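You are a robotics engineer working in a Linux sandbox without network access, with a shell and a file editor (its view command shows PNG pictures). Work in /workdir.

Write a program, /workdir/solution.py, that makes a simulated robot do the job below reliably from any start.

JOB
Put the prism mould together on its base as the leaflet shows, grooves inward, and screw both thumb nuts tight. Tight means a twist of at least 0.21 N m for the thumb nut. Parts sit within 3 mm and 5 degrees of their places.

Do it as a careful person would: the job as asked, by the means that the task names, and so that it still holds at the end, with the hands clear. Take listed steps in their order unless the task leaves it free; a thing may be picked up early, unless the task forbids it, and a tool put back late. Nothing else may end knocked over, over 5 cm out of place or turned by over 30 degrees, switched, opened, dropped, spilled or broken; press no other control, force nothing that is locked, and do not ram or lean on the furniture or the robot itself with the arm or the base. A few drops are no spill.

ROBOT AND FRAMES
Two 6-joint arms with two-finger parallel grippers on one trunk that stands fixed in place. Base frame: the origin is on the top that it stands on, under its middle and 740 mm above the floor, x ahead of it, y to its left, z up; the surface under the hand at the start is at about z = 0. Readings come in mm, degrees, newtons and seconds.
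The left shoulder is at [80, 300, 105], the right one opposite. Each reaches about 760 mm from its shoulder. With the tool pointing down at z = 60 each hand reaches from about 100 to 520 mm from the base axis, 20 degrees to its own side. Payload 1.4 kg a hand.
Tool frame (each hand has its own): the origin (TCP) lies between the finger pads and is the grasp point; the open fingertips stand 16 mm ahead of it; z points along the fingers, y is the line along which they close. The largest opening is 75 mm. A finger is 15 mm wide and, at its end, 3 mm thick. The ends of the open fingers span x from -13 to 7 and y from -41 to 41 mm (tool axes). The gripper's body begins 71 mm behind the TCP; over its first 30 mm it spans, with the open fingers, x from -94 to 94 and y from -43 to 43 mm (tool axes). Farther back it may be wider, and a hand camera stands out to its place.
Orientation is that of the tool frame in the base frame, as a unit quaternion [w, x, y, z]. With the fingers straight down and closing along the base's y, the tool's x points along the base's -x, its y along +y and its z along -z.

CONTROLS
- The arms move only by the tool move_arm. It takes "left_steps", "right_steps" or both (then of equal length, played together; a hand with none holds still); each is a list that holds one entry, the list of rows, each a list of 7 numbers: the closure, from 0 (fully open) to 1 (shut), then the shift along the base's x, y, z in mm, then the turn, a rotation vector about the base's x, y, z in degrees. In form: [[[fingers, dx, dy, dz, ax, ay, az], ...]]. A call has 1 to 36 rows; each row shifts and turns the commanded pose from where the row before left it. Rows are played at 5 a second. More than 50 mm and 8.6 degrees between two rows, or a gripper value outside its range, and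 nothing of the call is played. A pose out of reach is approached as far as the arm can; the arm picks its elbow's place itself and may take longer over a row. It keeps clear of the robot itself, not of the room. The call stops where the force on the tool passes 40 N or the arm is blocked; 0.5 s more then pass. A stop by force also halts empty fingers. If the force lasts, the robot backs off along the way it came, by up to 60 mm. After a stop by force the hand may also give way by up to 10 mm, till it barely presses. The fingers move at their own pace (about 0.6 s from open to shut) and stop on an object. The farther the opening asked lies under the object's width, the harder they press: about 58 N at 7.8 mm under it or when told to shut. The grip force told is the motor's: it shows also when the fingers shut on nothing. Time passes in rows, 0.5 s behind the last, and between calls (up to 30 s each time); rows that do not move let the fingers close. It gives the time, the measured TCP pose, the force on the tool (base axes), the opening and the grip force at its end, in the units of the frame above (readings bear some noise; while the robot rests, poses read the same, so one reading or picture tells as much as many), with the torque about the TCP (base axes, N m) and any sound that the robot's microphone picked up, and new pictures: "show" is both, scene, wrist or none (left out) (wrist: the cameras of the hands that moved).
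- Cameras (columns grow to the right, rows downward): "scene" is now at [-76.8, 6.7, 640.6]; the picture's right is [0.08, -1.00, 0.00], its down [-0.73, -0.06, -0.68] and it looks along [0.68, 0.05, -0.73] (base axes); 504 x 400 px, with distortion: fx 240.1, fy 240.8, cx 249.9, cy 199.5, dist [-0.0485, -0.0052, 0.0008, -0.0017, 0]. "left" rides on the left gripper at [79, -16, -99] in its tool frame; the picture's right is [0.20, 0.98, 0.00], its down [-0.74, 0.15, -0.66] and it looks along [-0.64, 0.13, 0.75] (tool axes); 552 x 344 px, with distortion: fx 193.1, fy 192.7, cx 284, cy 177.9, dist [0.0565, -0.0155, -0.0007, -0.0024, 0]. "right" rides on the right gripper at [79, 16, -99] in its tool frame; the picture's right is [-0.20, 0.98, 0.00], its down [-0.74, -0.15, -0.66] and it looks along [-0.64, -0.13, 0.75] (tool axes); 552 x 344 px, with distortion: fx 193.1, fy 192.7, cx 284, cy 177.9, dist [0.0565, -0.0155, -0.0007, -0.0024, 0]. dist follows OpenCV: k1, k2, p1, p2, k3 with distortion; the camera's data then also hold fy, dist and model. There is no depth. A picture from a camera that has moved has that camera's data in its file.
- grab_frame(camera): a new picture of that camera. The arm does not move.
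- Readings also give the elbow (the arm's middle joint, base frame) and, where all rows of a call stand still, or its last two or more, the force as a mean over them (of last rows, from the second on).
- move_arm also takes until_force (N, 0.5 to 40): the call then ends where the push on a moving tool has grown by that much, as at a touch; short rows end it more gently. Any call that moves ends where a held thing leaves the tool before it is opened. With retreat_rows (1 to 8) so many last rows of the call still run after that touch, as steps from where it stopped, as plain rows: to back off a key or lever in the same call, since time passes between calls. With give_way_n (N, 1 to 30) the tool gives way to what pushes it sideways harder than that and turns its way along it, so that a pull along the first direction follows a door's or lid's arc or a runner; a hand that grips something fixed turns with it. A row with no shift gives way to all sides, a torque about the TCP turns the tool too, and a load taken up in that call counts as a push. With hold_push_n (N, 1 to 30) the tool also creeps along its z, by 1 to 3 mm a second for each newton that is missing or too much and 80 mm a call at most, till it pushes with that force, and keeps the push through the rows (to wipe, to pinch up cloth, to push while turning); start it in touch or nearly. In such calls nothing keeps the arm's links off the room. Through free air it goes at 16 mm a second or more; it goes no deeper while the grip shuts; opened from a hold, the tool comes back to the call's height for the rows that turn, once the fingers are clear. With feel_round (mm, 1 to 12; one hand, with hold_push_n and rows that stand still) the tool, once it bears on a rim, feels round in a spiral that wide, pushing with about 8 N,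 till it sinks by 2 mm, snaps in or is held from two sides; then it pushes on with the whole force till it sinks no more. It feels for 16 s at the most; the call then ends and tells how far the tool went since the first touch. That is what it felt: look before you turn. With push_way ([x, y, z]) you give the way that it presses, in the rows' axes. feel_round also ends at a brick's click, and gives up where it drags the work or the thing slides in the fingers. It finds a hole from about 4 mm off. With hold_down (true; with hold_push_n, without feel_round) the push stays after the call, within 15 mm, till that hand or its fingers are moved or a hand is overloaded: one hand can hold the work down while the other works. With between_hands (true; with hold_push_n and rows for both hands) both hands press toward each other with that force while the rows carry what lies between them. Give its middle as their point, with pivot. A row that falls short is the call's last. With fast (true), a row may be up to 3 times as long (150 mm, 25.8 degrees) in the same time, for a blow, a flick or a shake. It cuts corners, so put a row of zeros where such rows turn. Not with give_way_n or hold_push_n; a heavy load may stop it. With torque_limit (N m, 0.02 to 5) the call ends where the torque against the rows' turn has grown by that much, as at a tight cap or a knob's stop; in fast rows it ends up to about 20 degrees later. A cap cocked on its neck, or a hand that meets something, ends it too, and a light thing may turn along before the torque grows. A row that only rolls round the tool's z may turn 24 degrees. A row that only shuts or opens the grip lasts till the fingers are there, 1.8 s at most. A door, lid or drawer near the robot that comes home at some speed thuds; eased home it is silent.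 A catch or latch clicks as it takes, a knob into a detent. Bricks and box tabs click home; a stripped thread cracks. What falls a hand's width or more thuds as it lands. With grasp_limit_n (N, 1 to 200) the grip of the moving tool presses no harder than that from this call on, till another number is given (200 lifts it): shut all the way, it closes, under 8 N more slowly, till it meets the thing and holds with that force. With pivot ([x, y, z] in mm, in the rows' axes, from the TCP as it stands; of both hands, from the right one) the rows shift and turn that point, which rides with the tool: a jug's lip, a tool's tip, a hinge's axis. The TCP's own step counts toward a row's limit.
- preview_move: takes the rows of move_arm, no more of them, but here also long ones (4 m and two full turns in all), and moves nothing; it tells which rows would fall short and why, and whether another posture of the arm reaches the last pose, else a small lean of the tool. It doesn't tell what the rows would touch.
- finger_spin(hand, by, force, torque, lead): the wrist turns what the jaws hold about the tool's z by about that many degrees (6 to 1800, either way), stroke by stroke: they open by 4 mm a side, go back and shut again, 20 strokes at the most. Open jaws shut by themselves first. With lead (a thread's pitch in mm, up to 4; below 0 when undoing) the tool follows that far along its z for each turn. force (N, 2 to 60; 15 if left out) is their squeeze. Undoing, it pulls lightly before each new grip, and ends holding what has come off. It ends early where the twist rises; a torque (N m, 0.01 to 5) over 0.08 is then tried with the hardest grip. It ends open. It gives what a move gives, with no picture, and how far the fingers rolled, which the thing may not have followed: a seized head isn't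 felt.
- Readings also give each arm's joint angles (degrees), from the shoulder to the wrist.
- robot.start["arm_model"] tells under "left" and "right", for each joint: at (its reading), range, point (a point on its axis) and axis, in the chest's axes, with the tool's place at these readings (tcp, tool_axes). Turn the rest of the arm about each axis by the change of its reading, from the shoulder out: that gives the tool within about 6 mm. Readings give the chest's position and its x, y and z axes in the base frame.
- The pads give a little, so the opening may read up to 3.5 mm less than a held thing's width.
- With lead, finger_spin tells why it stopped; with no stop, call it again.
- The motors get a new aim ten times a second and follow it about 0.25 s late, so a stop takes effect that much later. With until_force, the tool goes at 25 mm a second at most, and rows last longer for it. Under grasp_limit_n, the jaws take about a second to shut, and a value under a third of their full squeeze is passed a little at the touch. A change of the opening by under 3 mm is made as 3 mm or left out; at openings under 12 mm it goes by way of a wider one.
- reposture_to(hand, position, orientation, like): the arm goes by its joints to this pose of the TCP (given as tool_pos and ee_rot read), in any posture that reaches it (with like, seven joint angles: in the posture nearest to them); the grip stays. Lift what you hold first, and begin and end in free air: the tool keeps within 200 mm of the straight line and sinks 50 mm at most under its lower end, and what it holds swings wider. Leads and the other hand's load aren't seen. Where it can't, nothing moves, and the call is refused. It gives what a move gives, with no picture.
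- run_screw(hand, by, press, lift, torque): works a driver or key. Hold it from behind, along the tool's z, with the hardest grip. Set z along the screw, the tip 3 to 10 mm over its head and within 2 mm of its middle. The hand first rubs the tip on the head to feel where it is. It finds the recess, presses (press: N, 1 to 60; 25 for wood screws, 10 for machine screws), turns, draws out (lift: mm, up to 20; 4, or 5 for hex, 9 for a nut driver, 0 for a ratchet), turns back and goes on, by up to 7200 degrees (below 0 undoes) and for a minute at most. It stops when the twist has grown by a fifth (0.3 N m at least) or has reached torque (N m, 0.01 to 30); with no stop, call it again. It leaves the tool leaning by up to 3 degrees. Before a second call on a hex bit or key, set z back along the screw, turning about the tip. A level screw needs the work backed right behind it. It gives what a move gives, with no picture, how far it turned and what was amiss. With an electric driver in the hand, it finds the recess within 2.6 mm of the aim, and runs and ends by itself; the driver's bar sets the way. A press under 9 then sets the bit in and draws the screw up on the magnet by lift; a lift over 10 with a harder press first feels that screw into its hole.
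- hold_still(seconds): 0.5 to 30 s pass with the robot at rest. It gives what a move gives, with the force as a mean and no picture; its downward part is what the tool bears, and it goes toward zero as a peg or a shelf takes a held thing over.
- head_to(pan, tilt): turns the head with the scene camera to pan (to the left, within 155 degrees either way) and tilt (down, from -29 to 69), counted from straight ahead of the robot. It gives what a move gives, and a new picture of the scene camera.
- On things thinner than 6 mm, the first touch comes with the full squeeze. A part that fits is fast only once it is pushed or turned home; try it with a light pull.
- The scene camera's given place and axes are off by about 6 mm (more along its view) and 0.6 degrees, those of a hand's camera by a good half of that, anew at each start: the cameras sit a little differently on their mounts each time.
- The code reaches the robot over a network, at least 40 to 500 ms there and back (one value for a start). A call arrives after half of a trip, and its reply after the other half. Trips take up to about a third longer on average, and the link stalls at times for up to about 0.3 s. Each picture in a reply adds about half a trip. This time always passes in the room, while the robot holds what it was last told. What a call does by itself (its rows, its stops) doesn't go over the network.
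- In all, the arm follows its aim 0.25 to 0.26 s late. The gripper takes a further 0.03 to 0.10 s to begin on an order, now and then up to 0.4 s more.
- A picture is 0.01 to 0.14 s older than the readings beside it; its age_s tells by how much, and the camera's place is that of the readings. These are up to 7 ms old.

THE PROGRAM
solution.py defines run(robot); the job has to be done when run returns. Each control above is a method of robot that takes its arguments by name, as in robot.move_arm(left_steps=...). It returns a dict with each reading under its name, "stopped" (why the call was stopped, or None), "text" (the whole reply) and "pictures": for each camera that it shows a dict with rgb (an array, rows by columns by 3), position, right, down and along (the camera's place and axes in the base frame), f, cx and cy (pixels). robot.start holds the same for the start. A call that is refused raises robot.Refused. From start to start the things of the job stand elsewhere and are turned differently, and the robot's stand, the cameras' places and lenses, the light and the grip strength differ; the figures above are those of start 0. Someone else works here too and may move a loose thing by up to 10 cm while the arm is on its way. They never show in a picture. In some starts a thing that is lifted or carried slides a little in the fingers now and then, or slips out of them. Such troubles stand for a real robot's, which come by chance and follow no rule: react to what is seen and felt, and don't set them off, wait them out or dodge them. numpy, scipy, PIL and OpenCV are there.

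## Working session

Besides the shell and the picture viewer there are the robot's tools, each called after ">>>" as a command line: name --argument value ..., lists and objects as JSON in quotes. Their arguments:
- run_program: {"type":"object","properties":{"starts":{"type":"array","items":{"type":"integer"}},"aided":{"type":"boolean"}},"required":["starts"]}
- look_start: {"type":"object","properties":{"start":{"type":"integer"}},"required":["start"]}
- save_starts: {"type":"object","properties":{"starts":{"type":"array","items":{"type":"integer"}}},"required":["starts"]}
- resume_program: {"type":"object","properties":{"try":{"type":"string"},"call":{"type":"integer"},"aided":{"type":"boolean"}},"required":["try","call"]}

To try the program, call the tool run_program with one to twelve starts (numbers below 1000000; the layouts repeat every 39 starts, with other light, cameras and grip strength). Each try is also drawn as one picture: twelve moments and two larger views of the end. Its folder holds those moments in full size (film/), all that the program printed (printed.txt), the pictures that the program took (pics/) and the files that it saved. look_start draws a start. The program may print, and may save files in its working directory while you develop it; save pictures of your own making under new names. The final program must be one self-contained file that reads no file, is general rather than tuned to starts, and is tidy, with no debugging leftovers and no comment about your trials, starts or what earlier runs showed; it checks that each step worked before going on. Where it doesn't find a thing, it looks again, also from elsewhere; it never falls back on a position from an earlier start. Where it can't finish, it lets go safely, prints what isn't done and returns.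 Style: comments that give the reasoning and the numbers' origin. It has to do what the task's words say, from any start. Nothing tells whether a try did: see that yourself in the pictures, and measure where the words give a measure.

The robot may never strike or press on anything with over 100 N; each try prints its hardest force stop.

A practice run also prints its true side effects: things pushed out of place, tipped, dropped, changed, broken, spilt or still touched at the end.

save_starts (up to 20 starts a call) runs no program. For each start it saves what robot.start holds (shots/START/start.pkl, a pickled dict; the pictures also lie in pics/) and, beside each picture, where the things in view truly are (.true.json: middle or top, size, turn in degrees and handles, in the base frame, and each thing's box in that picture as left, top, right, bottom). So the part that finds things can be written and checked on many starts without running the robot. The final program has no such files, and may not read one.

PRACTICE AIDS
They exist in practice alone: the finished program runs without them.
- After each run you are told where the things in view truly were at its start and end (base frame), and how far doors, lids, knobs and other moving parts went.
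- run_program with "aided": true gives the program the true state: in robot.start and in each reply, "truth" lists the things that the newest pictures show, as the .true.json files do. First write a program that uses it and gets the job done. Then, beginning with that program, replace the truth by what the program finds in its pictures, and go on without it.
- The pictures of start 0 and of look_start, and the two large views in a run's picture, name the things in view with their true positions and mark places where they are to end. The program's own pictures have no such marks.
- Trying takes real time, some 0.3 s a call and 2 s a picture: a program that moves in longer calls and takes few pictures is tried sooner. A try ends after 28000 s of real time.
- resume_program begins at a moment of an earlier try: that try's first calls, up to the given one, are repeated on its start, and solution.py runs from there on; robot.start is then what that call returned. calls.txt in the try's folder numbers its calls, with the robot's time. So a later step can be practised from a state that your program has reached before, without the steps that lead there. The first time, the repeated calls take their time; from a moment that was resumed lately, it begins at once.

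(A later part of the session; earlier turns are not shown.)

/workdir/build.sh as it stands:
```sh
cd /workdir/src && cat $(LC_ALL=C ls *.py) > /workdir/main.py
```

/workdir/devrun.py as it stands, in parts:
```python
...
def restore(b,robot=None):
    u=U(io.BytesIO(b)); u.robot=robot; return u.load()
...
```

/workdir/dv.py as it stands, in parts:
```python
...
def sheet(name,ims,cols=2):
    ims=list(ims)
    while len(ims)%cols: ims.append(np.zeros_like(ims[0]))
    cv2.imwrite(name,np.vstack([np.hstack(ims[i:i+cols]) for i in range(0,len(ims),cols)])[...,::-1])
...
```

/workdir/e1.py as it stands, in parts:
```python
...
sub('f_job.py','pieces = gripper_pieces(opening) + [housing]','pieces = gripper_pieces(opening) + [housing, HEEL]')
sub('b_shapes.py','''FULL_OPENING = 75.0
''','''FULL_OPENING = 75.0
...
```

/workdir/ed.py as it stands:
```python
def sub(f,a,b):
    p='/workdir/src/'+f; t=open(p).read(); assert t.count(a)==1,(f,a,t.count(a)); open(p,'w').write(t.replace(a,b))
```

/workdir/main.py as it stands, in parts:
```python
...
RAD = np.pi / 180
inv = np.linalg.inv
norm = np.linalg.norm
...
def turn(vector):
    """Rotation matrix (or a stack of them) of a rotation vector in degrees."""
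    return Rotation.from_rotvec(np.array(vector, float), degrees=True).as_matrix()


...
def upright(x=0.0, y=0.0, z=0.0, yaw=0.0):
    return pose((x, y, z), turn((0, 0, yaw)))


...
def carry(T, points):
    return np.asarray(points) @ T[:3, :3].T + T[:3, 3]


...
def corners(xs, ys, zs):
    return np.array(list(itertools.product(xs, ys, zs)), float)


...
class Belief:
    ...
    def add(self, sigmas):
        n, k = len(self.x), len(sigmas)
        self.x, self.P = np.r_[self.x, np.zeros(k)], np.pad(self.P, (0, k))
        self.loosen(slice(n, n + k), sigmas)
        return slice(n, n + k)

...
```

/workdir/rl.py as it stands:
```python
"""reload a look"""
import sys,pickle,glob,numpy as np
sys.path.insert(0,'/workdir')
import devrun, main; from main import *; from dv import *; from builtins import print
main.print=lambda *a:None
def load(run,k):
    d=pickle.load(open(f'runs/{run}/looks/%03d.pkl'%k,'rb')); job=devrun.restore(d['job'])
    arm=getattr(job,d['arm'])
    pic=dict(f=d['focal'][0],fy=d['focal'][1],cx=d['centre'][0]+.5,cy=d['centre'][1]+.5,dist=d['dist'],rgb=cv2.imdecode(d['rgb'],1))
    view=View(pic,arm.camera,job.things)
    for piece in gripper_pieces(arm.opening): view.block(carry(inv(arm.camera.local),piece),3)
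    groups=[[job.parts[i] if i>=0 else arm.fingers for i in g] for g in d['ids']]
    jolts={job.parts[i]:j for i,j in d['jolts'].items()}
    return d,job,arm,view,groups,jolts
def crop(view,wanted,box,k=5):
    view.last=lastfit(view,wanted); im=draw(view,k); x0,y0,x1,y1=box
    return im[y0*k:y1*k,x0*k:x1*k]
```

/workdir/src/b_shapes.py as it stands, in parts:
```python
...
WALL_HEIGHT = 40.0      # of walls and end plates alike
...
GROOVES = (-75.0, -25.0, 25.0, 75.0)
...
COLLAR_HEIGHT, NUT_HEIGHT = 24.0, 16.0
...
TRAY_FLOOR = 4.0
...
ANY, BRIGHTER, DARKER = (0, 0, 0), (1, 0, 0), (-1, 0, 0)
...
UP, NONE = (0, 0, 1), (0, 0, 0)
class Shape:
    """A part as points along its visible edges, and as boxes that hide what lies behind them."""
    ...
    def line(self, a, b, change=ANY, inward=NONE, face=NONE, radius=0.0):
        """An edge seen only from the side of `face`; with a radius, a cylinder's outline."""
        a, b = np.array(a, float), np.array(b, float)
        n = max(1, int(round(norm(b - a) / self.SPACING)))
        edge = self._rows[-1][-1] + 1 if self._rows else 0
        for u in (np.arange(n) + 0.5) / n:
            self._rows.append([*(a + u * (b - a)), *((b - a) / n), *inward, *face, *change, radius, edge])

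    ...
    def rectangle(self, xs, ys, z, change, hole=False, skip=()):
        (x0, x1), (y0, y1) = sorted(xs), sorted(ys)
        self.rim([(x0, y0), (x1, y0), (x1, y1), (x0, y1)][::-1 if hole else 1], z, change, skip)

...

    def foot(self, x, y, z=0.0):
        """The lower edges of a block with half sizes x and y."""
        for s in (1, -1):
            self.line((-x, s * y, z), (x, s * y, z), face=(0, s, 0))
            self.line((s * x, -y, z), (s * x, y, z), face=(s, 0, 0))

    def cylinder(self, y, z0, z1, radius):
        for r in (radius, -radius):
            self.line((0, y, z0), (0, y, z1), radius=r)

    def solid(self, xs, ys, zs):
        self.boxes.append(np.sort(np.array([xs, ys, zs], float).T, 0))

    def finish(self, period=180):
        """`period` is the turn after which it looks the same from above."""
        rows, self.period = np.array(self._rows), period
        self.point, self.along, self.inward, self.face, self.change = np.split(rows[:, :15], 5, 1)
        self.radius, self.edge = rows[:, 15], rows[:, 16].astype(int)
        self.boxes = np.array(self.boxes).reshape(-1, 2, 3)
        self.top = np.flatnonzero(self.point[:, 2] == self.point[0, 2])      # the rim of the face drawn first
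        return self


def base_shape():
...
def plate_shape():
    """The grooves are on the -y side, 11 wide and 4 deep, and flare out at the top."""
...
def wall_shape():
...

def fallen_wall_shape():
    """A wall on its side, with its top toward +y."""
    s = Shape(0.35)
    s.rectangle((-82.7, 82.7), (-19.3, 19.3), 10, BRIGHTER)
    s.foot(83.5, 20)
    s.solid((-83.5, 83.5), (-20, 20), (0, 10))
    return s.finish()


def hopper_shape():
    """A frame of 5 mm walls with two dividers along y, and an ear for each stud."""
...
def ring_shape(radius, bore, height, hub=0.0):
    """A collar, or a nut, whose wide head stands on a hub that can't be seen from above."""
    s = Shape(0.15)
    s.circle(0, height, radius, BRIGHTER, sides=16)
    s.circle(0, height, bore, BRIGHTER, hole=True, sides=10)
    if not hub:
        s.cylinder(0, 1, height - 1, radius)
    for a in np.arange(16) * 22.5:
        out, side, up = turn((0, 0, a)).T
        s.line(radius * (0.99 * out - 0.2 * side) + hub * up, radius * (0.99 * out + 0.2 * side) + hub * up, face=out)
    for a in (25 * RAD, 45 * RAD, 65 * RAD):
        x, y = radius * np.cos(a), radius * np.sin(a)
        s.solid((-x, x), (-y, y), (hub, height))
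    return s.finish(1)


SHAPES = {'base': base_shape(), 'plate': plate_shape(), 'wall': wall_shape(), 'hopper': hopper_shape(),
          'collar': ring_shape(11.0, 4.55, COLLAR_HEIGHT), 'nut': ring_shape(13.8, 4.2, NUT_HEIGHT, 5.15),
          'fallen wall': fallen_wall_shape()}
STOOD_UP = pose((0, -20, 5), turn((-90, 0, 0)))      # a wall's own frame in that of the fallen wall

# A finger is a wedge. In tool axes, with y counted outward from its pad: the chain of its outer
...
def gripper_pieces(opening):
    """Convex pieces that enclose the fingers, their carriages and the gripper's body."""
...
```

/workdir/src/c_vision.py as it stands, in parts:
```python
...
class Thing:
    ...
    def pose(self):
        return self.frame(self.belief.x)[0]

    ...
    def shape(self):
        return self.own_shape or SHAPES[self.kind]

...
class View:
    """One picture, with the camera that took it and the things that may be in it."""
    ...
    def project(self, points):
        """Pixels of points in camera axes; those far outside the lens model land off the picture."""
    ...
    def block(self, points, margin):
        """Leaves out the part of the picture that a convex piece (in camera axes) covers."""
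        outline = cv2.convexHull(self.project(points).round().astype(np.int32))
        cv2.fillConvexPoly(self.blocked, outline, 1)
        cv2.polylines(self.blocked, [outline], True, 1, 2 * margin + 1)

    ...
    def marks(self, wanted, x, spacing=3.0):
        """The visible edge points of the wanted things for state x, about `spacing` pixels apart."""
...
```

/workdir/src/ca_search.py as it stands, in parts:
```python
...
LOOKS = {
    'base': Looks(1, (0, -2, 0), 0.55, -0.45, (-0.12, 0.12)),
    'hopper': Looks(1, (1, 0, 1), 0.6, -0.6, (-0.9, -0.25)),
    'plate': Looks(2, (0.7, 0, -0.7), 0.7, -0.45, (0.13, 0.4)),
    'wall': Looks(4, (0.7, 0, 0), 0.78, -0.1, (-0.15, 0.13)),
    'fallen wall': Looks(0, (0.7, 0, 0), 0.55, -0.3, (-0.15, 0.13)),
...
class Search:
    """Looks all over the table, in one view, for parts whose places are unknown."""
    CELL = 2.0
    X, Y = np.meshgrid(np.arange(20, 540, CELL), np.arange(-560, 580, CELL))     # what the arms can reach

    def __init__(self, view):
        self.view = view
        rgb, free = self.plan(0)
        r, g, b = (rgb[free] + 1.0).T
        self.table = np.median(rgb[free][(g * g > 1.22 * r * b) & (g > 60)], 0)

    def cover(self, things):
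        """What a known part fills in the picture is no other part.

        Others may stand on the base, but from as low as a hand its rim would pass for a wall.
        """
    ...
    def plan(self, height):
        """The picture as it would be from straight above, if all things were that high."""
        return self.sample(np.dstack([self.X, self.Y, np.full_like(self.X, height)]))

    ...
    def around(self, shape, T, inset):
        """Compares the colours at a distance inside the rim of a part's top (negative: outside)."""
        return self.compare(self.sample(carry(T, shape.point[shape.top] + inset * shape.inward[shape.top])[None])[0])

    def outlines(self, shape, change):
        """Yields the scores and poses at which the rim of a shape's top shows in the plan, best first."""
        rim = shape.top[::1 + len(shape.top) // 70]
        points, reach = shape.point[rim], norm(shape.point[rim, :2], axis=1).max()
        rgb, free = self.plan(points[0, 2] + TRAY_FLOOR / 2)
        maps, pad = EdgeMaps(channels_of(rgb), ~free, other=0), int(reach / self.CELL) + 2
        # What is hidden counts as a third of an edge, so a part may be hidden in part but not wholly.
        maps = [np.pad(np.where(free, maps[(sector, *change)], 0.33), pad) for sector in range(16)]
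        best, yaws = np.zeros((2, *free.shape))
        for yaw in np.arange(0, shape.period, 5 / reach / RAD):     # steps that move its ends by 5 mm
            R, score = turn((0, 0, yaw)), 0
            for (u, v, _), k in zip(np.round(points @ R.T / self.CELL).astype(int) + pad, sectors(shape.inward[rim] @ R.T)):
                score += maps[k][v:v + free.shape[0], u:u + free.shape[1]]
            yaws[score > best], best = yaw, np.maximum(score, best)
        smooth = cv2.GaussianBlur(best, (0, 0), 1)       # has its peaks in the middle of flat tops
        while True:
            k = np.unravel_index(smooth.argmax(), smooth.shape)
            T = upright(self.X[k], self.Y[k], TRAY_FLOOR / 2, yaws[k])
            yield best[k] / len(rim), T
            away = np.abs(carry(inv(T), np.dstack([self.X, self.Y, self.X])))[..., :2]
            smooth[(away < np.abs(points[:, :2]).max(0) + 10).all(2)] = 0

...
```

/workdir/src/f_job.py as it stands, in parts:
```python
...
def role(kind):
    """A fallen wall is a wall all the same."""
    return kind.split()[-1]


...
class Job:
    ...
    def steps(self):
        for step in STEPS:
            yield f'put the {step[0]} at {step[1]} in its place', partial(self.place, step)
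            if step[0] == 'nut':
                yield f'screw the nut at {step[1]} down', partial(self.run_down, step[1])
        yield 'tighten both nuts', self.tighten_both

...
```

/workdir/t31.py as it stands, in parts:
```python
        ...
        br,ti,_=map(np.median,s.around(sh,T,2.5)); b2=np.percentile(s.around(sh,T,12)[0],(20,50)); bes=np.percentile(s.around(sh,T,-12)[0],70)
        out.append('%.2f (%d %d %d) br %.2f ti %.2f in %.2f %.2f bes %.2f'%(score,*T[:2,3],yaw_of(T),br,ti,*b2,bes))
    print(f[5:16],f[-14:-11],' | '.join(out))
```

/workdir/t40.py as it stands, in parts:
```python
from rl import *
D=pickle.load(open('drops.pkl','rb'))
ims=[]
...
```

View /workdir/v/m.png

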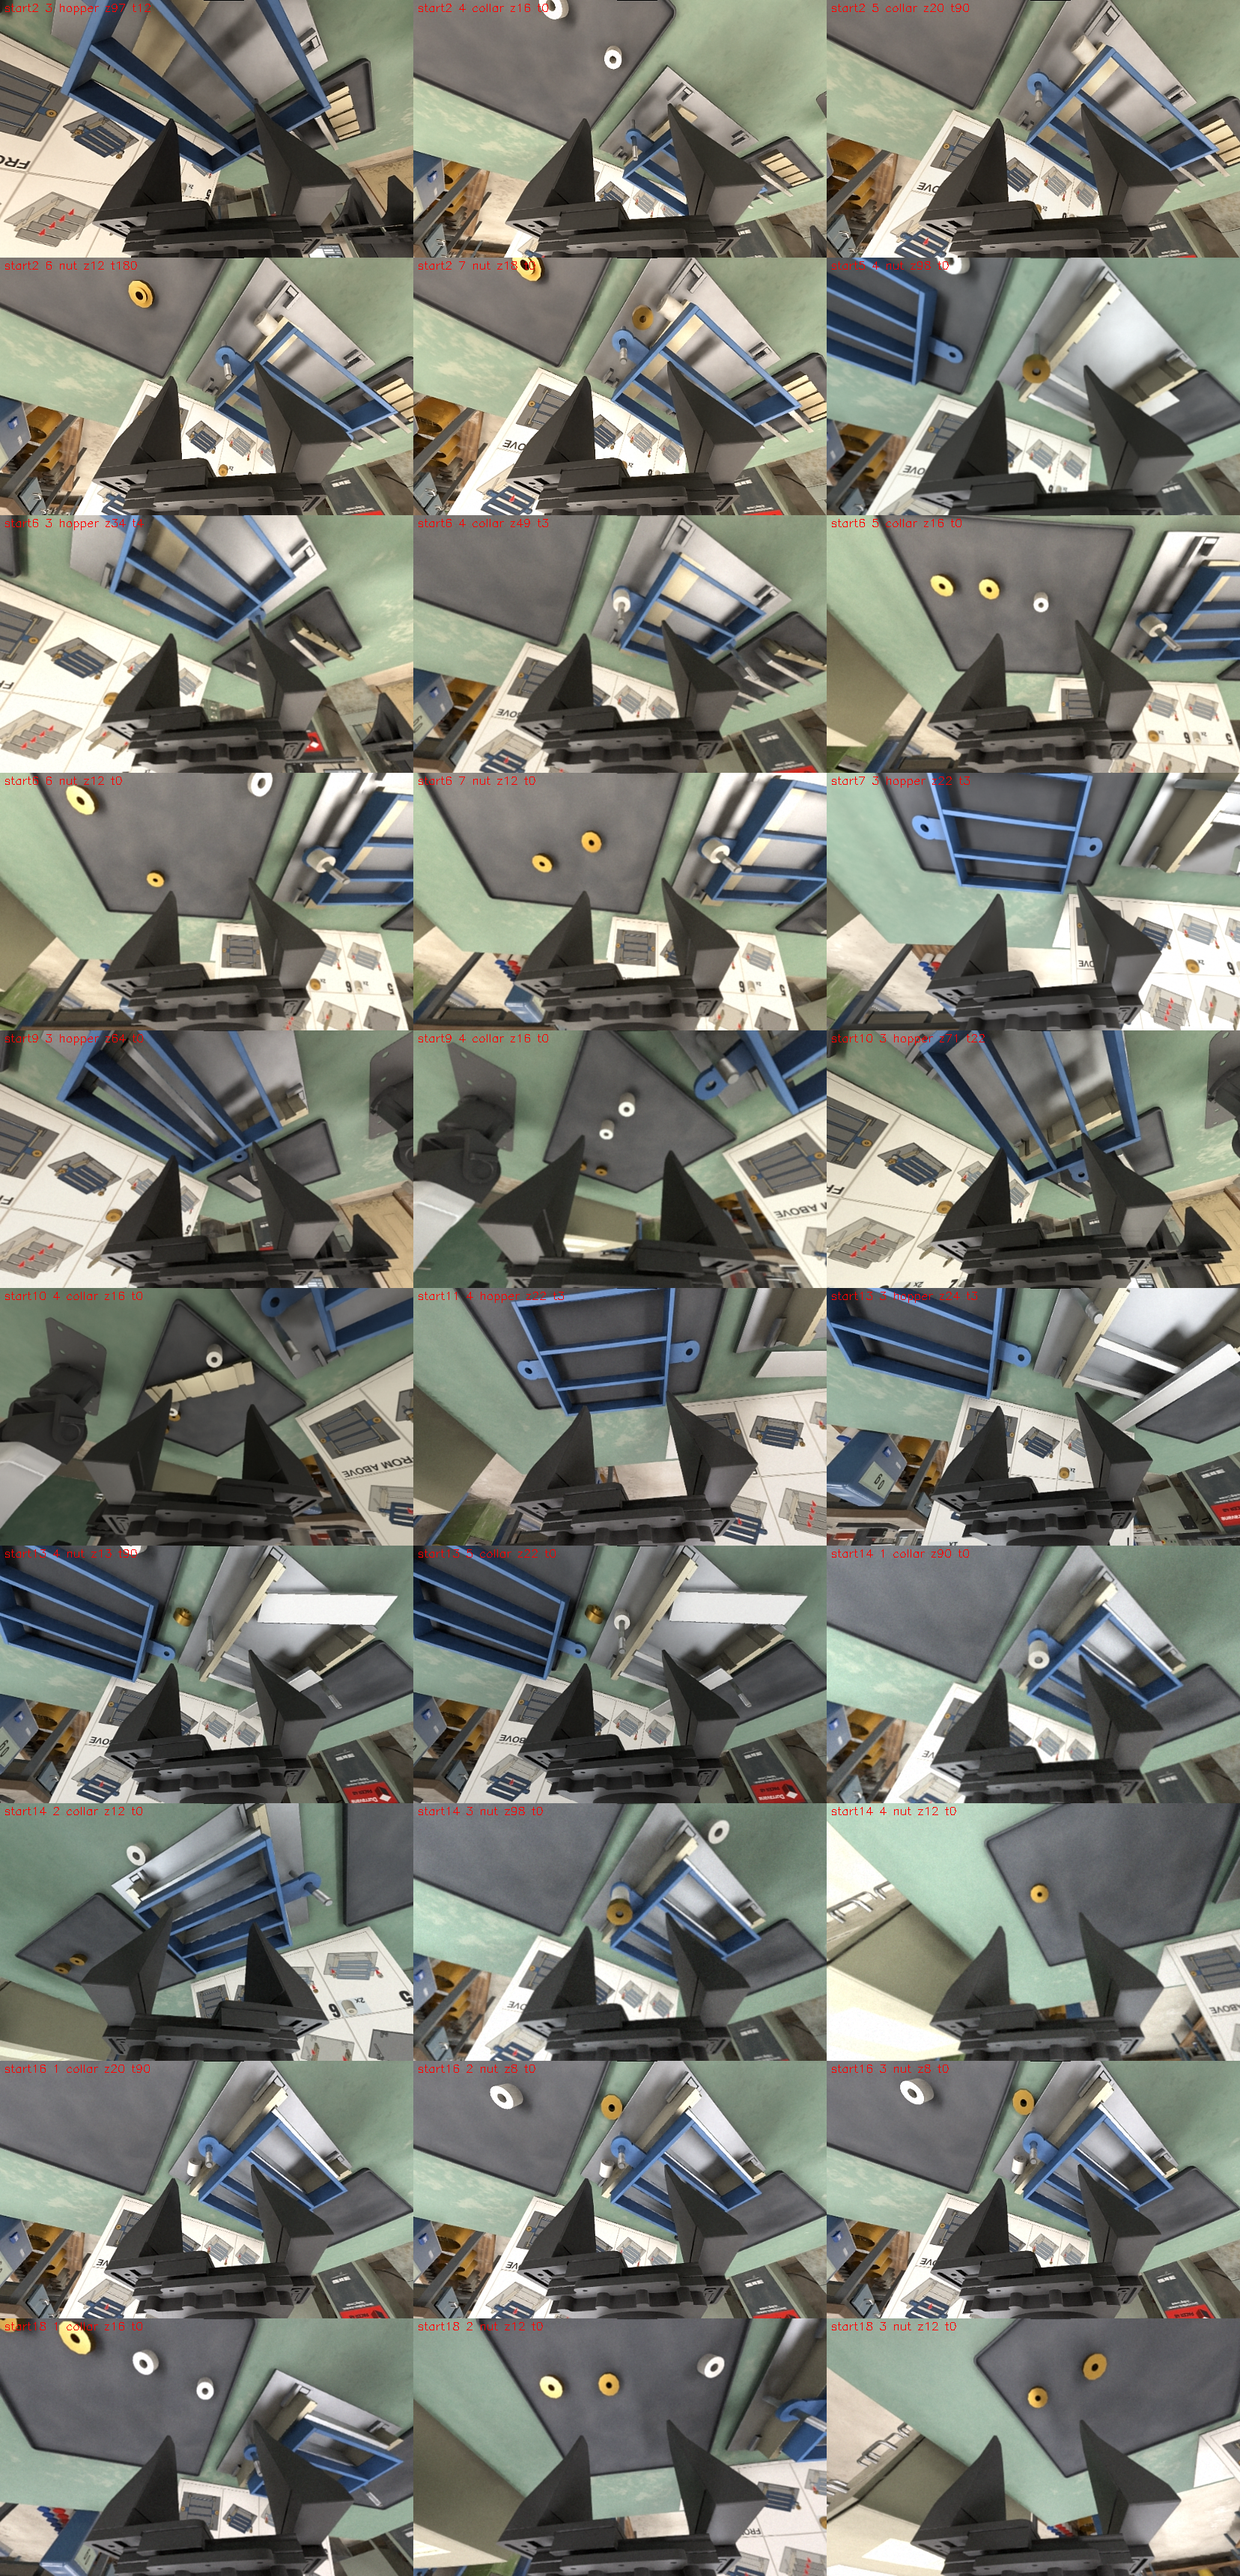

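```bash
cd /workdir; cp -r src old/src_v5; cat > t41.py <<'E'
from rl import *
D=pickle.load(open('drops.pkl','rb'))
ims=[]
for run,f,k,t in D:
    if k in('nut','collar') and t['tilt']>20:
      for h in '01':
        d=pickle.load(open(f.replace('_s.pkl','_h%s.pkl'%h),'rb')); job=devrun.restore(d['job']); arm=getattr(job,d['arm'])
        pic=dict(f=d['focal'][0],fy=d['focal'][1],cx=d['centre'][0]+.5,cy=d['centre'][1]+.5,dist=d['dist'],rgb=cv2.imdecode(d['rgb'],1))
        v=View(pic,arm.camera,[]); u,w=v.project(carry(inv(arm.camera.pose),t['centre'])).round().astype(int)
        im=np.pad(v.rgb,((60,60),(60,60),(0,0)))[w+25:w+95,u+25:u+95]
        if im.shape[:2]==(70,70): ims.append(cv2.resize(im,None,fx=5,fy=5,interpolation=cv2.INTER_CUBIC))
sheet('v/m.png',ims,4)
E
python t41.py
```

```text
(no output)
```

View /workdir/v/m.png

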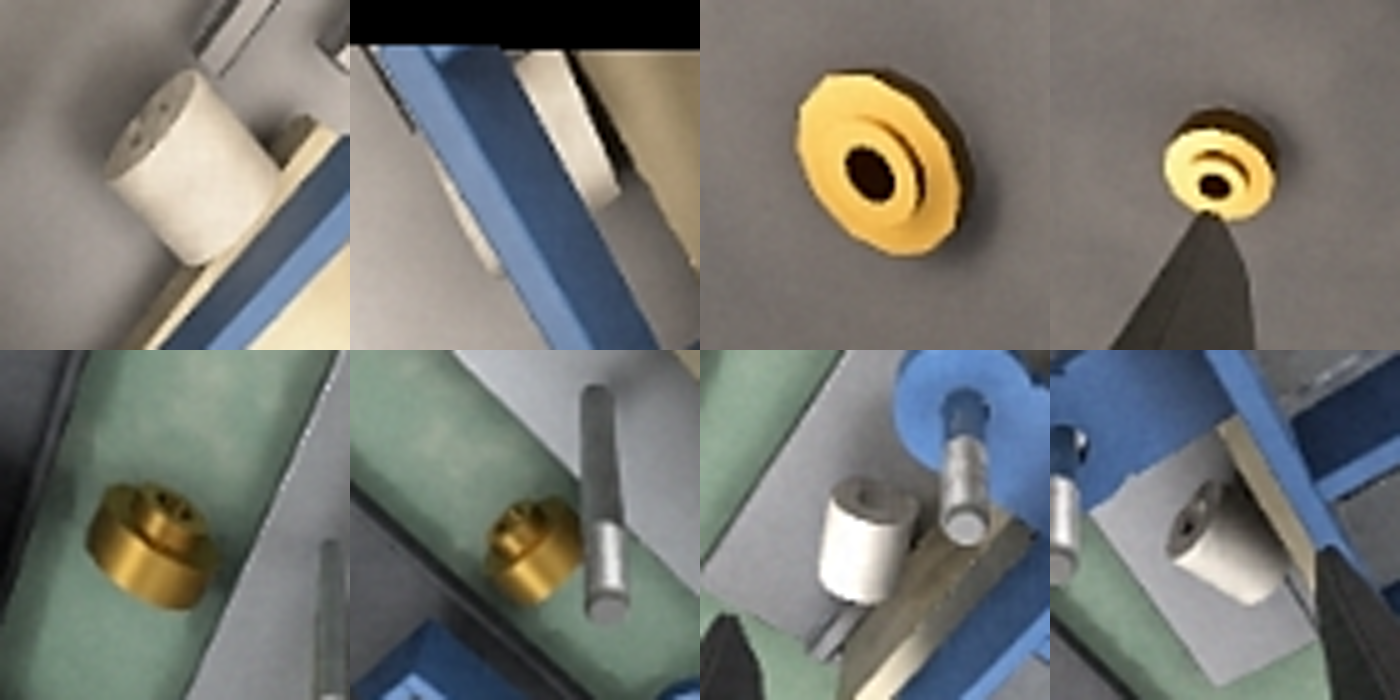

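```bash
cd /workdir; cat > e2.py <<'E'
from ed import sub
sub('b_shapes.py','''    def foot(self, x, y, z=0.0):''','''    def hoop(self, z, radius, face=NONE):
        """A round edge about the z axis, with no change expected across it."""
        points = turn(np.outer(np.arange(17) * 22.5, UP)) @ (1.01 * radius, 0, z)
        for a, b in zip(points, points[1:]):
            self.line(a, b, face=face)

    def foot(self, x, y, z=0.0):''')
sub('b_shapes.py','''    def finish(self, period=180):
        """`period` is the turn after which it looks the same from above."""
        rows, self.period = np.array(self._rows), period
        self.point, self.along, self.inward, self.face, self.change = np.split(rows[:, :15], 5, 1)
        self.radius, self.edge = rows[:, 15], rows[:, 16].astype(int)
        self.boxes = np.array(self.boxes).reshape(-1, 2, 3)
''','''    def round_solid(self, z0, z1, radius):
        for a in (25 * RAD, 45 * RAD, 65 * RAD):
            x, y = radius * np.cos(a), radius * np.sin(a)
            self.solid((-x, x), (-y, y), (z0, z1))

    def finish(self, period=180, lying=np.eye(4)):
        """`period` is the turn after which it looks the same from above, when it has the pose `lying`."""
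        rows, self.period = np.array(self._rows), period
        self.point, self.change = carry(lying, rows[:, :3]), rows[:, 12:15]
        self.along, self.inward, self.face = (rows[:, i:i + 3] @ lying[:3, :3].T for i in (3, 6, 9))
        self.radius, self.edge = rows[:, 15], rows[:, 16].astype(int)
        self.boxes = np.sort(carry(lying, np.reshape(self.boxes, (-1, 2, 3))), 1)
''')
sub('b_shapes.py','''def fallen_wall_shape():
    """A wall on its side, with its top toward +y."""
    s = Shape(0.35)
    s.rectangle((-82.7, 82.7), (-19.3, 19.3), 10, BRIGHTER)
    s.foot(83.5, 20)
    s.solid((-83.5, 83.5), (-20, 20), (0, 10))
    return s.finish()
''','''def fallen_bar_shape(length, thickness, chamfer, grooves=()):
    """A wall or plate on its side, with its top toward +y."""
    s, x, y = Shape(0.35), length / 2, WALL_HEIGHT / 2
    s.rectangle((chamfer - x, x - chamfer), (chamfer - y, y - chamfer), thickness, BRIGHTER)
    s.foot(x, y)
    for side in np.add.outer(grooves, (-5.5, 5.5)).ravel():
        s.line((side, 2 - y, thickness), (side, y - 2, thickness))
    s.solid((-x, x), (-y, y), (0, thickness))
    return s.finish()
''')
sub('b_shapes.py','''    for a in (25 * RAD, 45 * RAD, 65 * RAD):
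        x, y = radius * np.cos(a), radius * np.sin(a)
        s.solid((-x, x), (-y, y), (hub, height))
    return s.finish(1)

''','''    s.round_solid(hub, height, radius)
    return s.finish(1)


def toppled_ring_shape(kind, period, bore, *steps):
    """A ring that lies on its side or head. Each step is a cylinder: lower end, upper end, radius."""
    s = Shape(0.15)
    s.hoop(0, bore, (0, 0, -1))
    s.hoop(steps[-1][1], bore, UP)
    for z0, z1, radius in steps:
        s.hoop(z0, radius)
        s.hoop(z1, radius)
        s.cylinder(0, z0, z1, radius)
        s.round_solid(z0, z1, radius)
    return s.finish(period, TOPPLED[kind])

''')
sub('b_shapes.py','''SHAPES = {'base': base_shape(), 'plate': plate_shape(), 'wall': wall_shape(), 'hopper': hopper_shape(),
          'collar': ring_shape(11.0, 4.55, COLLAR_HEIGHT), 'nut': ring_shape(13.8, 4.2, NUT_HEIGHT, 5.15),
          'fallen wall': fallen_wall_shape()}
STOOD_UP = pose((0, -20, 5), turn((-90, 0, 0)))      # a wall's own frame in that of the fallen wall
''','''# The other ways in which a dropped part can come to lie, each with the part's own frame in the level one.
TOPPLED = {
    'fallen wall': pose((0, -20, 5), turn((-90, 0, 0))),
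    'supine plate': pose((0, -20, 6), turn((-90, 0, 0))),       # grooves up
    'prone plate': pose((0, -20, 6), turn((-90, 0, 0))) @ upright(yaw=180),
    'fallen collar': pose((-12, 0, 11), turn((0, 90, 0))),
    'fallen nut': pose((-10.6, 0, 13.8), turn((0, 90, 0))),
    'upturned nut': pose((0, 0, NUT_HEIGHT), turn((0, 180, 0))),
}
NUT_STEPS = (0, 5.15, 7.2), (5.15, NUT_HEIGHT, 13.8)
SHAPES = {
    'base': base_shape(), 'plate': plate_shape(), 'wall': wall_shape(), 'hopper': hopper_shape(),
    'collar': ring_shape(11.0, 4.55, COLLAR_HEIGHT), 'nut': ring_shape(13.8, 4.2, NUT_HEIGHT, 5.15),
    'fallen wall': fallen_bar_shape(167, 10, 0.75),
    'supine plate': fallen_bar_shape(190, 12, 0.2, GROOVES), 'prone plate': fallen_bar_shape(190, 12, 0.2),
    'fallen collar': toppled_ring_shape('fallen collar', 180, 4.55, (0, COLLAR_HEIGHT, 11.0)),
    'fallen nut': toppled_ring_shape('fallen nut', 360, 4.2, *NUT_STEPS),
    'upturned nut': toppled_ring_shape('upturned nut', 1, 4.2, *NUT_STEPS),
}
''')
sub('ca_search.py','''    X, Y = np.meshgrid(np.arange(20, 540, CELL), np.arange(-560, 580, CELL))     # what the arms can reach

    def __init__(self, view):
        self.view = view
''','''
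    def __init__(self, view):
        self.view = view
        self.X, self.Y = np.meshgrid(np.arange(20, 540, self.CELL), np.arange(-560, 580, self.CELL))     # what the arms can reach
''')
sub('ca_search.py','''    def outlines(self, shape, change):''','''    def outlines(self, shape, change, floor=TRAY_FLOOR / 2):''')
sub('ca_search.py','''self.plan(points[0, 2] + TRAY_FLOOR / 2)''','''self.plan(points[0, 2] + floor)''')
sub('ca_search.py','''self.Y[k], TRAY_FLOOR / 2, yaws[k])''','''self.Y[k], floor, yaws[k])''')
E
python e2.py; cp src/f_job.py /tmp/f_job.bak; sed -i 's/STOOD_UP/TOPPLED["fallen wall"]/g' src/f_job.py; sh build.sh
cat > t42.py <<'E'
from rl import *
import time,copy
D=pickle.load(open('drops.pkl','rb'))
def get(f):
    d=pickle.load(open(f,'rb')); job=devrun.restore(d['job']); arm=getattr(job,d['arm'])
    pic=dict(f=d['focal'][0],fy=d['focal'][1],cx=d['centre'][0]+.5,cy=d['centre'][1]+.5,dist=d['dist'],rgb=cv2.imdecode(d['rgb'],1))
    view=View(pic,arm.camera,job.things)
    for piece in gripper_pieces(arm.opening): view.block(carry(inv(arm.camera.local),piece),3)
    part=min((p for p in job.lost if p.kind==d['kind']),key=lambda p:norm(p.pose-job.dropped_at))
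    return d,job,arm,view,part
def cands(view,job,part,reach=130):
    s=Search(view); c=part.pose[:2,3]; r=role(part.kind); looks=LOOKS[r]
    ext=reach+norm(SHAPES[r].point[:,:2],axis=1).max()
    s.X,s.Y=np.meshgrid(np.arange(-ext,ext,2.)+c[0],np.arange(-ext,ext,2.)+c[1])
    for t in job.things:
        if role(t.kind)==r:
            for box in t.shape.boxes: view.block(carry(inv(view.camera.pose)@t.pose,corners(*box.T)),1)
    keep=view.blocked.copy()
    m=view.marks(job.things,job.belief.x,1.0)
    tmp=np.zeros_like(keep); u,v=m.pixel.round().astype(int).T; tmp[v,u]=1
    view.blocked|=cv2.dilate(tmp,np.ones((3,3)))
    out=[]
    for kind in [k for k in SHAPES if role(k)==r and (r not in('nut','collar') or k==r) and k!='prone plate']:
        for z in (4,20,36,52,68,84):
            for score,T in itertools.islice(s.outlines(SHAPES[kind],looks.change,z),3):
                br,ti,_=map(np.median,s.around(SHAPES[kind],T,2.5)); be=np.percentile(s.around(SHAPES[kind],T,-12)[0],70)
                out.append((score,kind,T,br,ti,be))
    return s,out
if __name__=='__main__':
  for run,f,k,t in D:
    if k not in sys.argv[1].split(','): continue
    for h in '01':
        g=f.replace('_s.pkl','_h%s.pkl'%h)
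        if not glob.glob(g): continue
        d,job,arm,view,part=get(g); t0=time.time()
        s,out=cands(view,job,part)
        eye=arm.camera.pose[:3,3]; c=np.array(t['centre'])
        def off(o):
            p=carry(o[2],(0,0,SHAPES[o[1]].boxes[:,1,2].max()/2)); a=(c-eye)/norm(c-eye); return norm(np.cross(p-eye,a))
        L=LOOKS[k]; ok=[o for o in out if L.tint[0]<o[4]<L.tint[1] and o[3]>L.brightness-.4]
        ok.sort(key=lambda o:-o[0])
        good=[(i,o) for i,o in enumerate(ok) if off(o)<12]
        allgood=max([o for o in out if off(o)<12],key=lambda o:o[0],default=None)
        print(run[9:],f[-7:-6],h,k,'z',t['centre'][2],'t',t['tilt'],'|',('rank %d %s z%d s%.2f b%.2f t%.2f be%.2f'%(good[0][0],good[0][1][1],good[0][1][2][2,3],good[0][1][0],*good[0][1][3:])) if good else ('MISS',allgood and np.array([allgood[0],*allgood[3:]])),'| false',[('%.2f %.2f'%(o[0],o[5])) for o in ok if off(o)>=12][:2],'%.1fs'%(time.time()-t0))
E
python t42.py plate,wall,hopper > /tmp/a.txt & python t42.py nut,collar > /tmp/b.txt; wait; cat /tmp/a.txt /tmp/b.txt
```

```text
start2 1 0 plate z 16.0 t 90 | rank 0 supine plate z4 s0.56 b0.13 t0.22 be0.16 | false [] 1.4s
start2 1 1 plate z 16.0 t 90 | rank 0 supine plate z4 s0.39 b-0.12 t0.25 be-0.08 | false [] 1.6s
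start2 2 0 plate z 10.0 t 90 | rank 0 supine plate z4 s0.71 b0.24 t0.22 be0.01 | false ['0.50 -0.04'] 1.4s
start2 2 1 plate z 10.0 t 90 | ('MISS', array([0.69, 0.32, 0.02, 0.16])) | false [] 1.4s
start2 3 0 hopper z 97.0 t 12 | ('MISS', array([ 0.55, -1.11, -0.56, -0.31])) | false [] 1.1s
start2 3 1 hopper z 97.0 t 12 | rank 0 hopper z68 s0.59 b-0.73 t-0.56 be-0.38 | false ['0.45 -0.41', '0.43 -0.34'] 1.1s
start4 1 0 wall z 18.0 t 90 | rank 1 fallen wall z4 s0.73 b0.51 t0.01 be-0.35 | false ['0.74 -0.33', '0.59 0.00'] 1.3s
start4 1 1 wall z 18.0 t 90 | rank 0 fallen wall z20 s0.82 b0.45 t0.03 be-0.35 | false ['0.75 -0.20', '0.63 -0.09'] 1.3s
start4 2 0 wall z 50.0 t 15 | rank 1 wall z20 s0.84 b0.34 t0.02 be-0.09 | false ['0.86 -0.05', '0.71 -0.06'] 1.4s
start4 2 1 wall z 50.0 t 15 | rank 0 wall z4 s0.91 b0.51 t-0.01 be-0.10 | false ['0.73 -0.09', '0.64 -0.75'] 1.4s
start5 1 0 wall z 15.0 t 71 | rank 0 fallen wall z4 s0.89 b0.48 t0.02 be-0.06 | false ['0.65 -0.52', '0.59 -0.24'] 1.2s
start5 1 1 wall z 15.0 t 71 | rank 0 fallen wall z4 s0.93 b0.44 t0.01 be-0.12 | false ['0.65 -0.11', '0.55 0.43'] 1.2s
start5 2 0 wall z 24.0 t 0 | rank 0 wall z4 s0.99 b0.42 t0.01 be-0.80 | false ['0.82 -0.11', '0.74 -0.08'] 1.3s
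start5 2 1 wall z 24.0 t 0 | rank 0 wall z4 s0.98 b0.48 t-0.00 be-0.44 | false ['0.86 -0.46', '0.81 -0.48'] 1.3s
start6 1 0 plate z 21.0 t 104 | rank 0 supine plate z4 s0.51 b0.12 t0.22 be0.21 | false [] 1.5s
start6 1 1 plate z 21.0 t 104 | rank 0 supine plate z20 s0.40 b0.16 t0.21 be0.15 | false [] 1.7s
start6 2 0 plate z 24.0 t 0 | rank 0 plate z4 s0.88 b0.14 t0.18 be-0.80 | false ['0.86 -0.62', '0.63 0.06'] 1.6s
start6 2 1 plate z 24.0 t 0 | ('MISS', array([ 0.87,  0.2 ,  0.03, -0.52])) | false [] 1.4s
start6 3 0 hopper z 34.0 t 4 | rank 0 hopper z20 s0.75 b-0.14 t-0.52 be-0.13 | false [] 1.1s
start6 3 1 hopper z 34.0 t 4 | rank 0 hopper z20 s0.76 b-0.17 t-0.55 be-0.09 | false [] 1.1s
start7 1 0 wall z 18.0 t 91 | rank 0 fallen wall z4 s0.77 b0.49 t0.03 be-0.28 | false ['0.64 -0.14', '0.62 -0.00'] 1.3s
start7 1 1 wall z 18.0 t 91 | rank 0 fallen wall z4 s0.86 b0.53 t0.04 be-0.32 | false ['0.72 -0.05', '0.64 -0.04'] 1.3s
start7 2 0 wall z 55.0 t 90 | rank 0 fallen wall z52 s0.68 b0.45 t0.02 be-0.04 | false ['0.63 -0.04', '0.63 -0.11'] 1.3s
start7 2 1 wall z 55.0 t 90 | rank 1 fallen wall z52 s0.65 b0.50 t0.01 be-0.11 | false ['0.66 -0.11', '0.63 -0.09'] 1.4s
start7 3 0 hopper z 22.0 t 3 | rank 0 hopper z4 s0.89 b-0.12 t-0.54 be-0.57 | false [] 1.1s
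start7 3 1 hopper z 22.0 t 3 | rank 0 hopper z4 s0.91 b-0.04 t-0.51 be-0.49 | false [] 1.0s
start9 1 0 wall z 28.0 t 3 | rank 0 wall z4 s0.97 b0.52 t-0.01 be-0.46 | false ['0.84 -0.43', '0.79 -0.41'] 1.2s
start9 1 1 wall z 28.0 t 3 | rank 0 wall z4 s0.97 b0.55 t-0.05 be-0.36 | false ['0.81 -0.35', '0.76 -0.33'] 1.2s
start9 2 0 wall z 9.0 t 90 | rank 0 fallen wall z4 s0.99 b0.48 t-0.01 be-0.31 | false ['0.63 -0.01', '0.63 0.36'] 1.2s
start9 2 1 wall z 9.0 t 90 | rank 9 fallen wall z4 s0.53 b0.47 t-0.04 be-0.34 | false ['0.89 -0.31', '0.86 -0.33'] 1.1s
start9 3 0 hopper z 64.0 t 0 | rank 0 hopper z52 s0.77 b-0.23 t-0.49 be-0.41 | false ['0.54 -0.37'] 1.0s
start9 3 1 hopper z 64.0 t 0 | rank 0 hopper z52 s0.73 b-0.28 t-0.47 be-0.34 | false ['0.59 -0.40', '0.49 -0.28'] 1.2s
start10 1 0 plate z 14.0 t 91 | rank 0 supine plate z4 s0.59 b0.13 t0.21 be-0.13 | false [] 1.7s
start10 1 1 plate z 14.0 t 91 | rank 0 supine plate z4 s0.62 b0.34 t0.18 be0.16 | false [] 1.6s
start10 2 0 plate z 30.0 t 0 | rank 0 plate z4 s0.72 b0.12 t0.23 be-0.01 | false ['0.66 -0.09', '0.64 -0.04'] 1.5s
start10 2 1 plate z 30.0 t 0 | rank 0 plate z4 s0.69 b0.14 t0.20 be0.03 | false ['0.60 0.01'] 1.5s
start10 3 0 hopper z 71.0 t 22 | rank 0 hopper z52 s0.54 b-0.70 t-0.43 be-0.31 | false ['0.53 -0.32'] 1.2s
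start10 3 1 hopper z 71.0 t 22 | rank 1 hopper z36 s0.50 b-0.36 t-0.50 be-0.23 | false ['0.52 -0.22'] 1.1s
start11 1 0 wall z 5.0 t 90 | ('MISS', None) | false ['0.59 0.50', '0.57 -0.25'] 1.4s
start11 1 1 wall z 5.0 t 90 | rank 0 fallen wall z4 s0.90 b0.22 t0.04 be-0.15 | false ['0.72 -0.39', '0.69 -0.35'] 1.5s
start11 2 0 wall z 30.0 t 0 | rank 2 wall z4 s0.78 b0.48 t0.00 be-0.13 | false ['0.84 -0.06', '0.81 -0.05'] 1.5s
start11 2 1 wall z 30.0 t 0 | rank 0 wall z4 s0.85 b0.37 t0.01 be-0.19 | false ['0.78 -0.19', '0.73 -0.20'] 1.3s
start11 3 0 wall z 16.0 t 90 | rank 0 fallen wall z4 s0.86 b0.30 t0.05 be0.35 | false ['0.84 0.30', '0.78 0.27'] 1.3s
start11 3 1 wall z 16.0 t 90 | rank 0 fallen wall z4 s0.87 b0.30 t0.03 be-0.31 | false ['0.84 -0.23', '0.79 -0.23'] 1.4s
start11 4 0 hopper z 22.0 t 3 | rank 0 hopper z4 s0.90 b-0.20 t-0.57 be-0.58 | false [] 1.3s
start11 4 1 hopper z 22.0 t 3 | rank 0 hopper z4 s0.92 b-0.04 t-0.51 be-0.50 | false [] 1.1s
start13 1 0 wall z 55.0 t 90 | rank 4 fallen wall z36 s0.58 b0.44 t0.02 be0.16 | false ['0.63 -0.47', '0.62 -0.43'] 1.3s
start13 1 1 wall z 55.0 t 90 | rank 4 fallen wall z36 s0.57 b0.35 t0.03 be-0.08 | false ['0.64 0.38', '0.61 0.03'] 1.5s
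start13 2 0 wall z 20.0 t 92 | rank 0 fallen wall z4 s0.87 b0.63 t0.02 be0.10 | false ['0.68 0.06', '0.59 0.04'] 1.5s
start13 2 1 wall z 20.0 t 92 | rank 0 fallen wall z20 s0.92 b0.40 t0.02 be-0.04 | false ['0.73 -0.03', '0.70 0.06'] 1.4s
start13 3 0 hopper z 24.0 t 3 | rank 0 hopper z4 s0.71 b-0.50 t-0.46 be-0.77 | false [] 1.1s
start13 3 1 hopper z 24.0 t 3 | rank 0 hopper z4 s0.76 b-0.19 t-0.52 be-0.48 | false [] 1.2s
start2 4 0 collar z 16.0 t 0 | rank 0 collar z4 s0.97 b0.46 t-0.10 be-0.25 | false ['0.52 -0.26', '0.50 -0.28'] 0.2s
start2 4 1 collar z 16.0 t 0 | rank 0 collar z4 s0.97 b0.46 t-0.08 be-0.36 | false ['0.51 -0.33', '0.44 -0.33'] 0.2s
start2 5 0 collar z 20.0 t 90 | rank 0 collar z36 s0.58 b0.36 t0.05 be0.10 | false ['0.43 0.22', '0.41 0.22'] 0.2s
start2 5 1 collar z 20.0 t 90 | ('MISS', None) | false ['0.94 -0.33', '0.94 -0.32'] 0.2s
start2 6 0 nut z 12.0 t 180 | rank 0 nut z4 s0.99 b0.07 t0.79 be-0.23 | false [] 0.2s
start2 6 1 nut z 12.0 t 180 | rank 0 nut z4 s0.81 b0.12 t0.51 be-0.33 | false [] 0.2s
start2 7 0 nut z 18.0 t 0 | rank 0 nut z4 s0.83 b-0.70 t1.04 be-0.25 | false [] 0.2s
start2 7 1 nut z 18.0 t 0 | rank 2 nut z20 s0.92 b-0.12 t0.73 be-0.15 | false ['0.98 -0.36', '0.95 -0.32'] 0.2s
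start5 4 0 nut z 98.0 t 0 | rank 0 nut z68 s0.44 b-0.48 t1.03 be0.09 | false [] 0.2s
start5 4 1 nut z 98.0 t 0 | rank 0 nut z68 s0.80 b-0.47 t1.04 be0.01 | false [] 0.2s
start6 4 0 collar z 49.0 t 3 | rank 0 collar z68 s0.71 b0.40 t0.01 be0.07 | false ['0.47 0.17', '0.46 0.18'] 0.2s
start6 4 1 collar z 49.0 t 3 | rank 0 collar z52 s0.62 b0.34 t0.03 be0.08 | false ['0.54 -0.30', '0.50 -0.30'] 0.2s
start6 5 0 collar z 16.0 t 0 | rank 0 collar z4 s0.96 b0.42 t-0.08 be-0.39 | false ['0.58 -0.31'] 0.2s
start6 5 1 collar z 16.0 t 0 | rank 0 collar z4 s0.95 b0.40 t-0.08 be-0.36 | false ['0.57 -0.26', '0.51 -0.27'] 0.2s
start6 6 0 nut z 12.0 t 0 | rank 0 nut z20 s0.99 b0.07 t0.72 be-0.40 | false [] 0.2s
start6 6 1 nut z 12.0 t 0 | rank 0 nut z20 s0.99 b0.00 t0.68 be-0.33 | false [] 0.2s
start6 7 0 nut z 12.0 t 0 | rank 0 nut z4 s0.99 b-0.03 t0.92 be-0.31 | false ['0.99 -0.35', '0.99 -0.36'] 0.2s
start6 7 1 nut z 12.0 t 0 | ('MISS', array([ 0.91,  0.36, -0.04, -0.28])) | false ['0.99 -0.34', '0.98 -0.34'] 0.2s
start9 4 0 collar z 16.0 t 0 | rank 0 collar z4 s0.97 b0.55 t-0.01 be-0.40 | false ['0.53 -0.38', '0.50 -0.36'] 0.2s
start9 4 1 collar z 16.0 t 0 | rank 0 collar z4 s0.97 b0.50 t-0.03 be-0.45 | false ['0.62 -0.44', '0.60 -0.44'] 0.2s
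start10 4 0 collar z 16.0 t 0 | rank 0 collar z4 s0.96 b0.61 t0.05 be0.52 | false ['0.38 -0.48', '0.37 -0.31'] 0.2s
start10 4 1 collar z 16.0 t 0 | rank 0 collar z4 s0.97 b0.57 t0.05 be0.18 | false ['0.70 0.42', '0.68 0.41'] 0.2s
start13 4 0 nut z 13.0 t 90 | rank 0 nut z4 s0.53 b-0.68 t0.79 be0.02 | false [] 0.2s
start13 4 1 nut z 13.0 t 90 | rank 0 nut z20 s0.54 b-0.44 t0.50 be-0.11 | false [] 0.2s
start13 5 0 collar z 22.0 t 0 | rank 0 collar z20 s0.73 b0.54 t0.07 be0.02 | false ['0.39 0.37', '0.37 0.64'] 0.2s
start13 5 1 collar z 22.0 t 0 | rank 0 collar z36 s0.62 b0.37 t0.06 be0.18 | false ['0.58 -0.33', '0.55 -0.35'] 0.2s
start14 1 0 collar z 90.0 t 0 | rank 0 collar z84 s0.63 b0.50 t0.08 be0.08 | false ['0.37 0.40', '0.35 0.43'] 0.2s
start14 1 1 collar z 90.0 t 0 | rank 0 collar z68 s0.77 b0.35 t0.09 be-0.10 | false ['0.58 -0.33', '0.56 -0.31'] 0.2s
start14 2 0 collar z 12.0 t 0 | rank 0 collar z4 s0.92 b0.61 t0.07 be0.57 | false ['0.44 0.09', '0.38 0.07'] 0.2s
start14 2 1 collar z 12.0 t 0 | ('MISS', None) | false ['0.79 -0.17', '0.44 -0.33'] 0.2s
start14 3 0 nut z 98.0 t 0 | rank 0 nut z84 s0.77 b-0.32 t1.00 be0.04 | false [] 0.2s
start14 3 1 nut z 98.0 t 0 | rank 0 nut z68 s0.82 b-0.57 t1.03 be-0.14 | false [] 0.2s
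start14 4 0 nut z 12.0 t 0 | rank 0 nut z4 s0.99 b-0.19 t0.94 be-0.45 | false [] 0.2s
start14 4 1 nut z 12.0 t 0 | rank 0 nut z20 s0.98 b-0.24 t0.88 be-0.40 | false [] 0.2s
start16 1 0 collar z 20.0 t 90 | rank 0 collar z68 s0.52 b0.08 t0.05 be0.04 | false ['0.35 0.20'] 0.2s
start16 1 1 collar z 20.0 t 90 | rank 0 collar z36 s0.42 b0.04 t0.07 be0.02 | false ['0.41 -0.34', '0.41 -0.34'] 0.2s
start16 2 0 nut z 8.0 t 0 | rank 0 nut z36 s0.92 b-0.16 t0.75 be-0.12 | false [] 0.2s
start16 2 1 nut z 8.0 t 0 | ('MISS', array([0.93, 0.26, 0.18, 0.2 ])) | false [] 0.2s
start16 3 0 nut z 8.0 t 0 | ('MISS', None) | false ['0.94 -0.11', '0.92 -0.11'] 0.2s
start16 3 1 nut z 8.0 t 0 | ('MISS', None) | false [] 0.2s
start18 1 0 collar z 16.0 t 0 | rank 0 collar z20 s0.97 b0.63 t0.01 be-0.22 | false ['0.65 -0.21', '0.62 -0.22'] 0.2s
start18 1 1 collar z 16.0 t 0 | rank 0 collar z20 s0.97 b0.55 t0.02 be-0.33 | false ['0.50 -0.30', '0.49 -0.29'] 0.2s
start18 2 0 nut z 12.0 t 0 | rank 0 nut z4 s0.99 b0.02 t0.95 be-0.34 | false [] 0.2s
start18 2 1 nut z 12.0 t 0 | ('MISS', array([ 0.96,  0.45,  0.2 , -0.31])) | false ['0.60 -0.28', '0.57 -0.29'] 0.2s
start18 3 0 nut z 12.0 t 0 | rank 0 nut z20 s0.98 b-0.20 t0.92 be-0.43 | false ['0.98 -0.56', '0.98 -0.57'] 0.2s
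start18 3 1 nut z 12.0 t 0 | rank 0 nut z4 s0.98 b-0.17 t1.00 be-0.43 | false [] 0.2s
```

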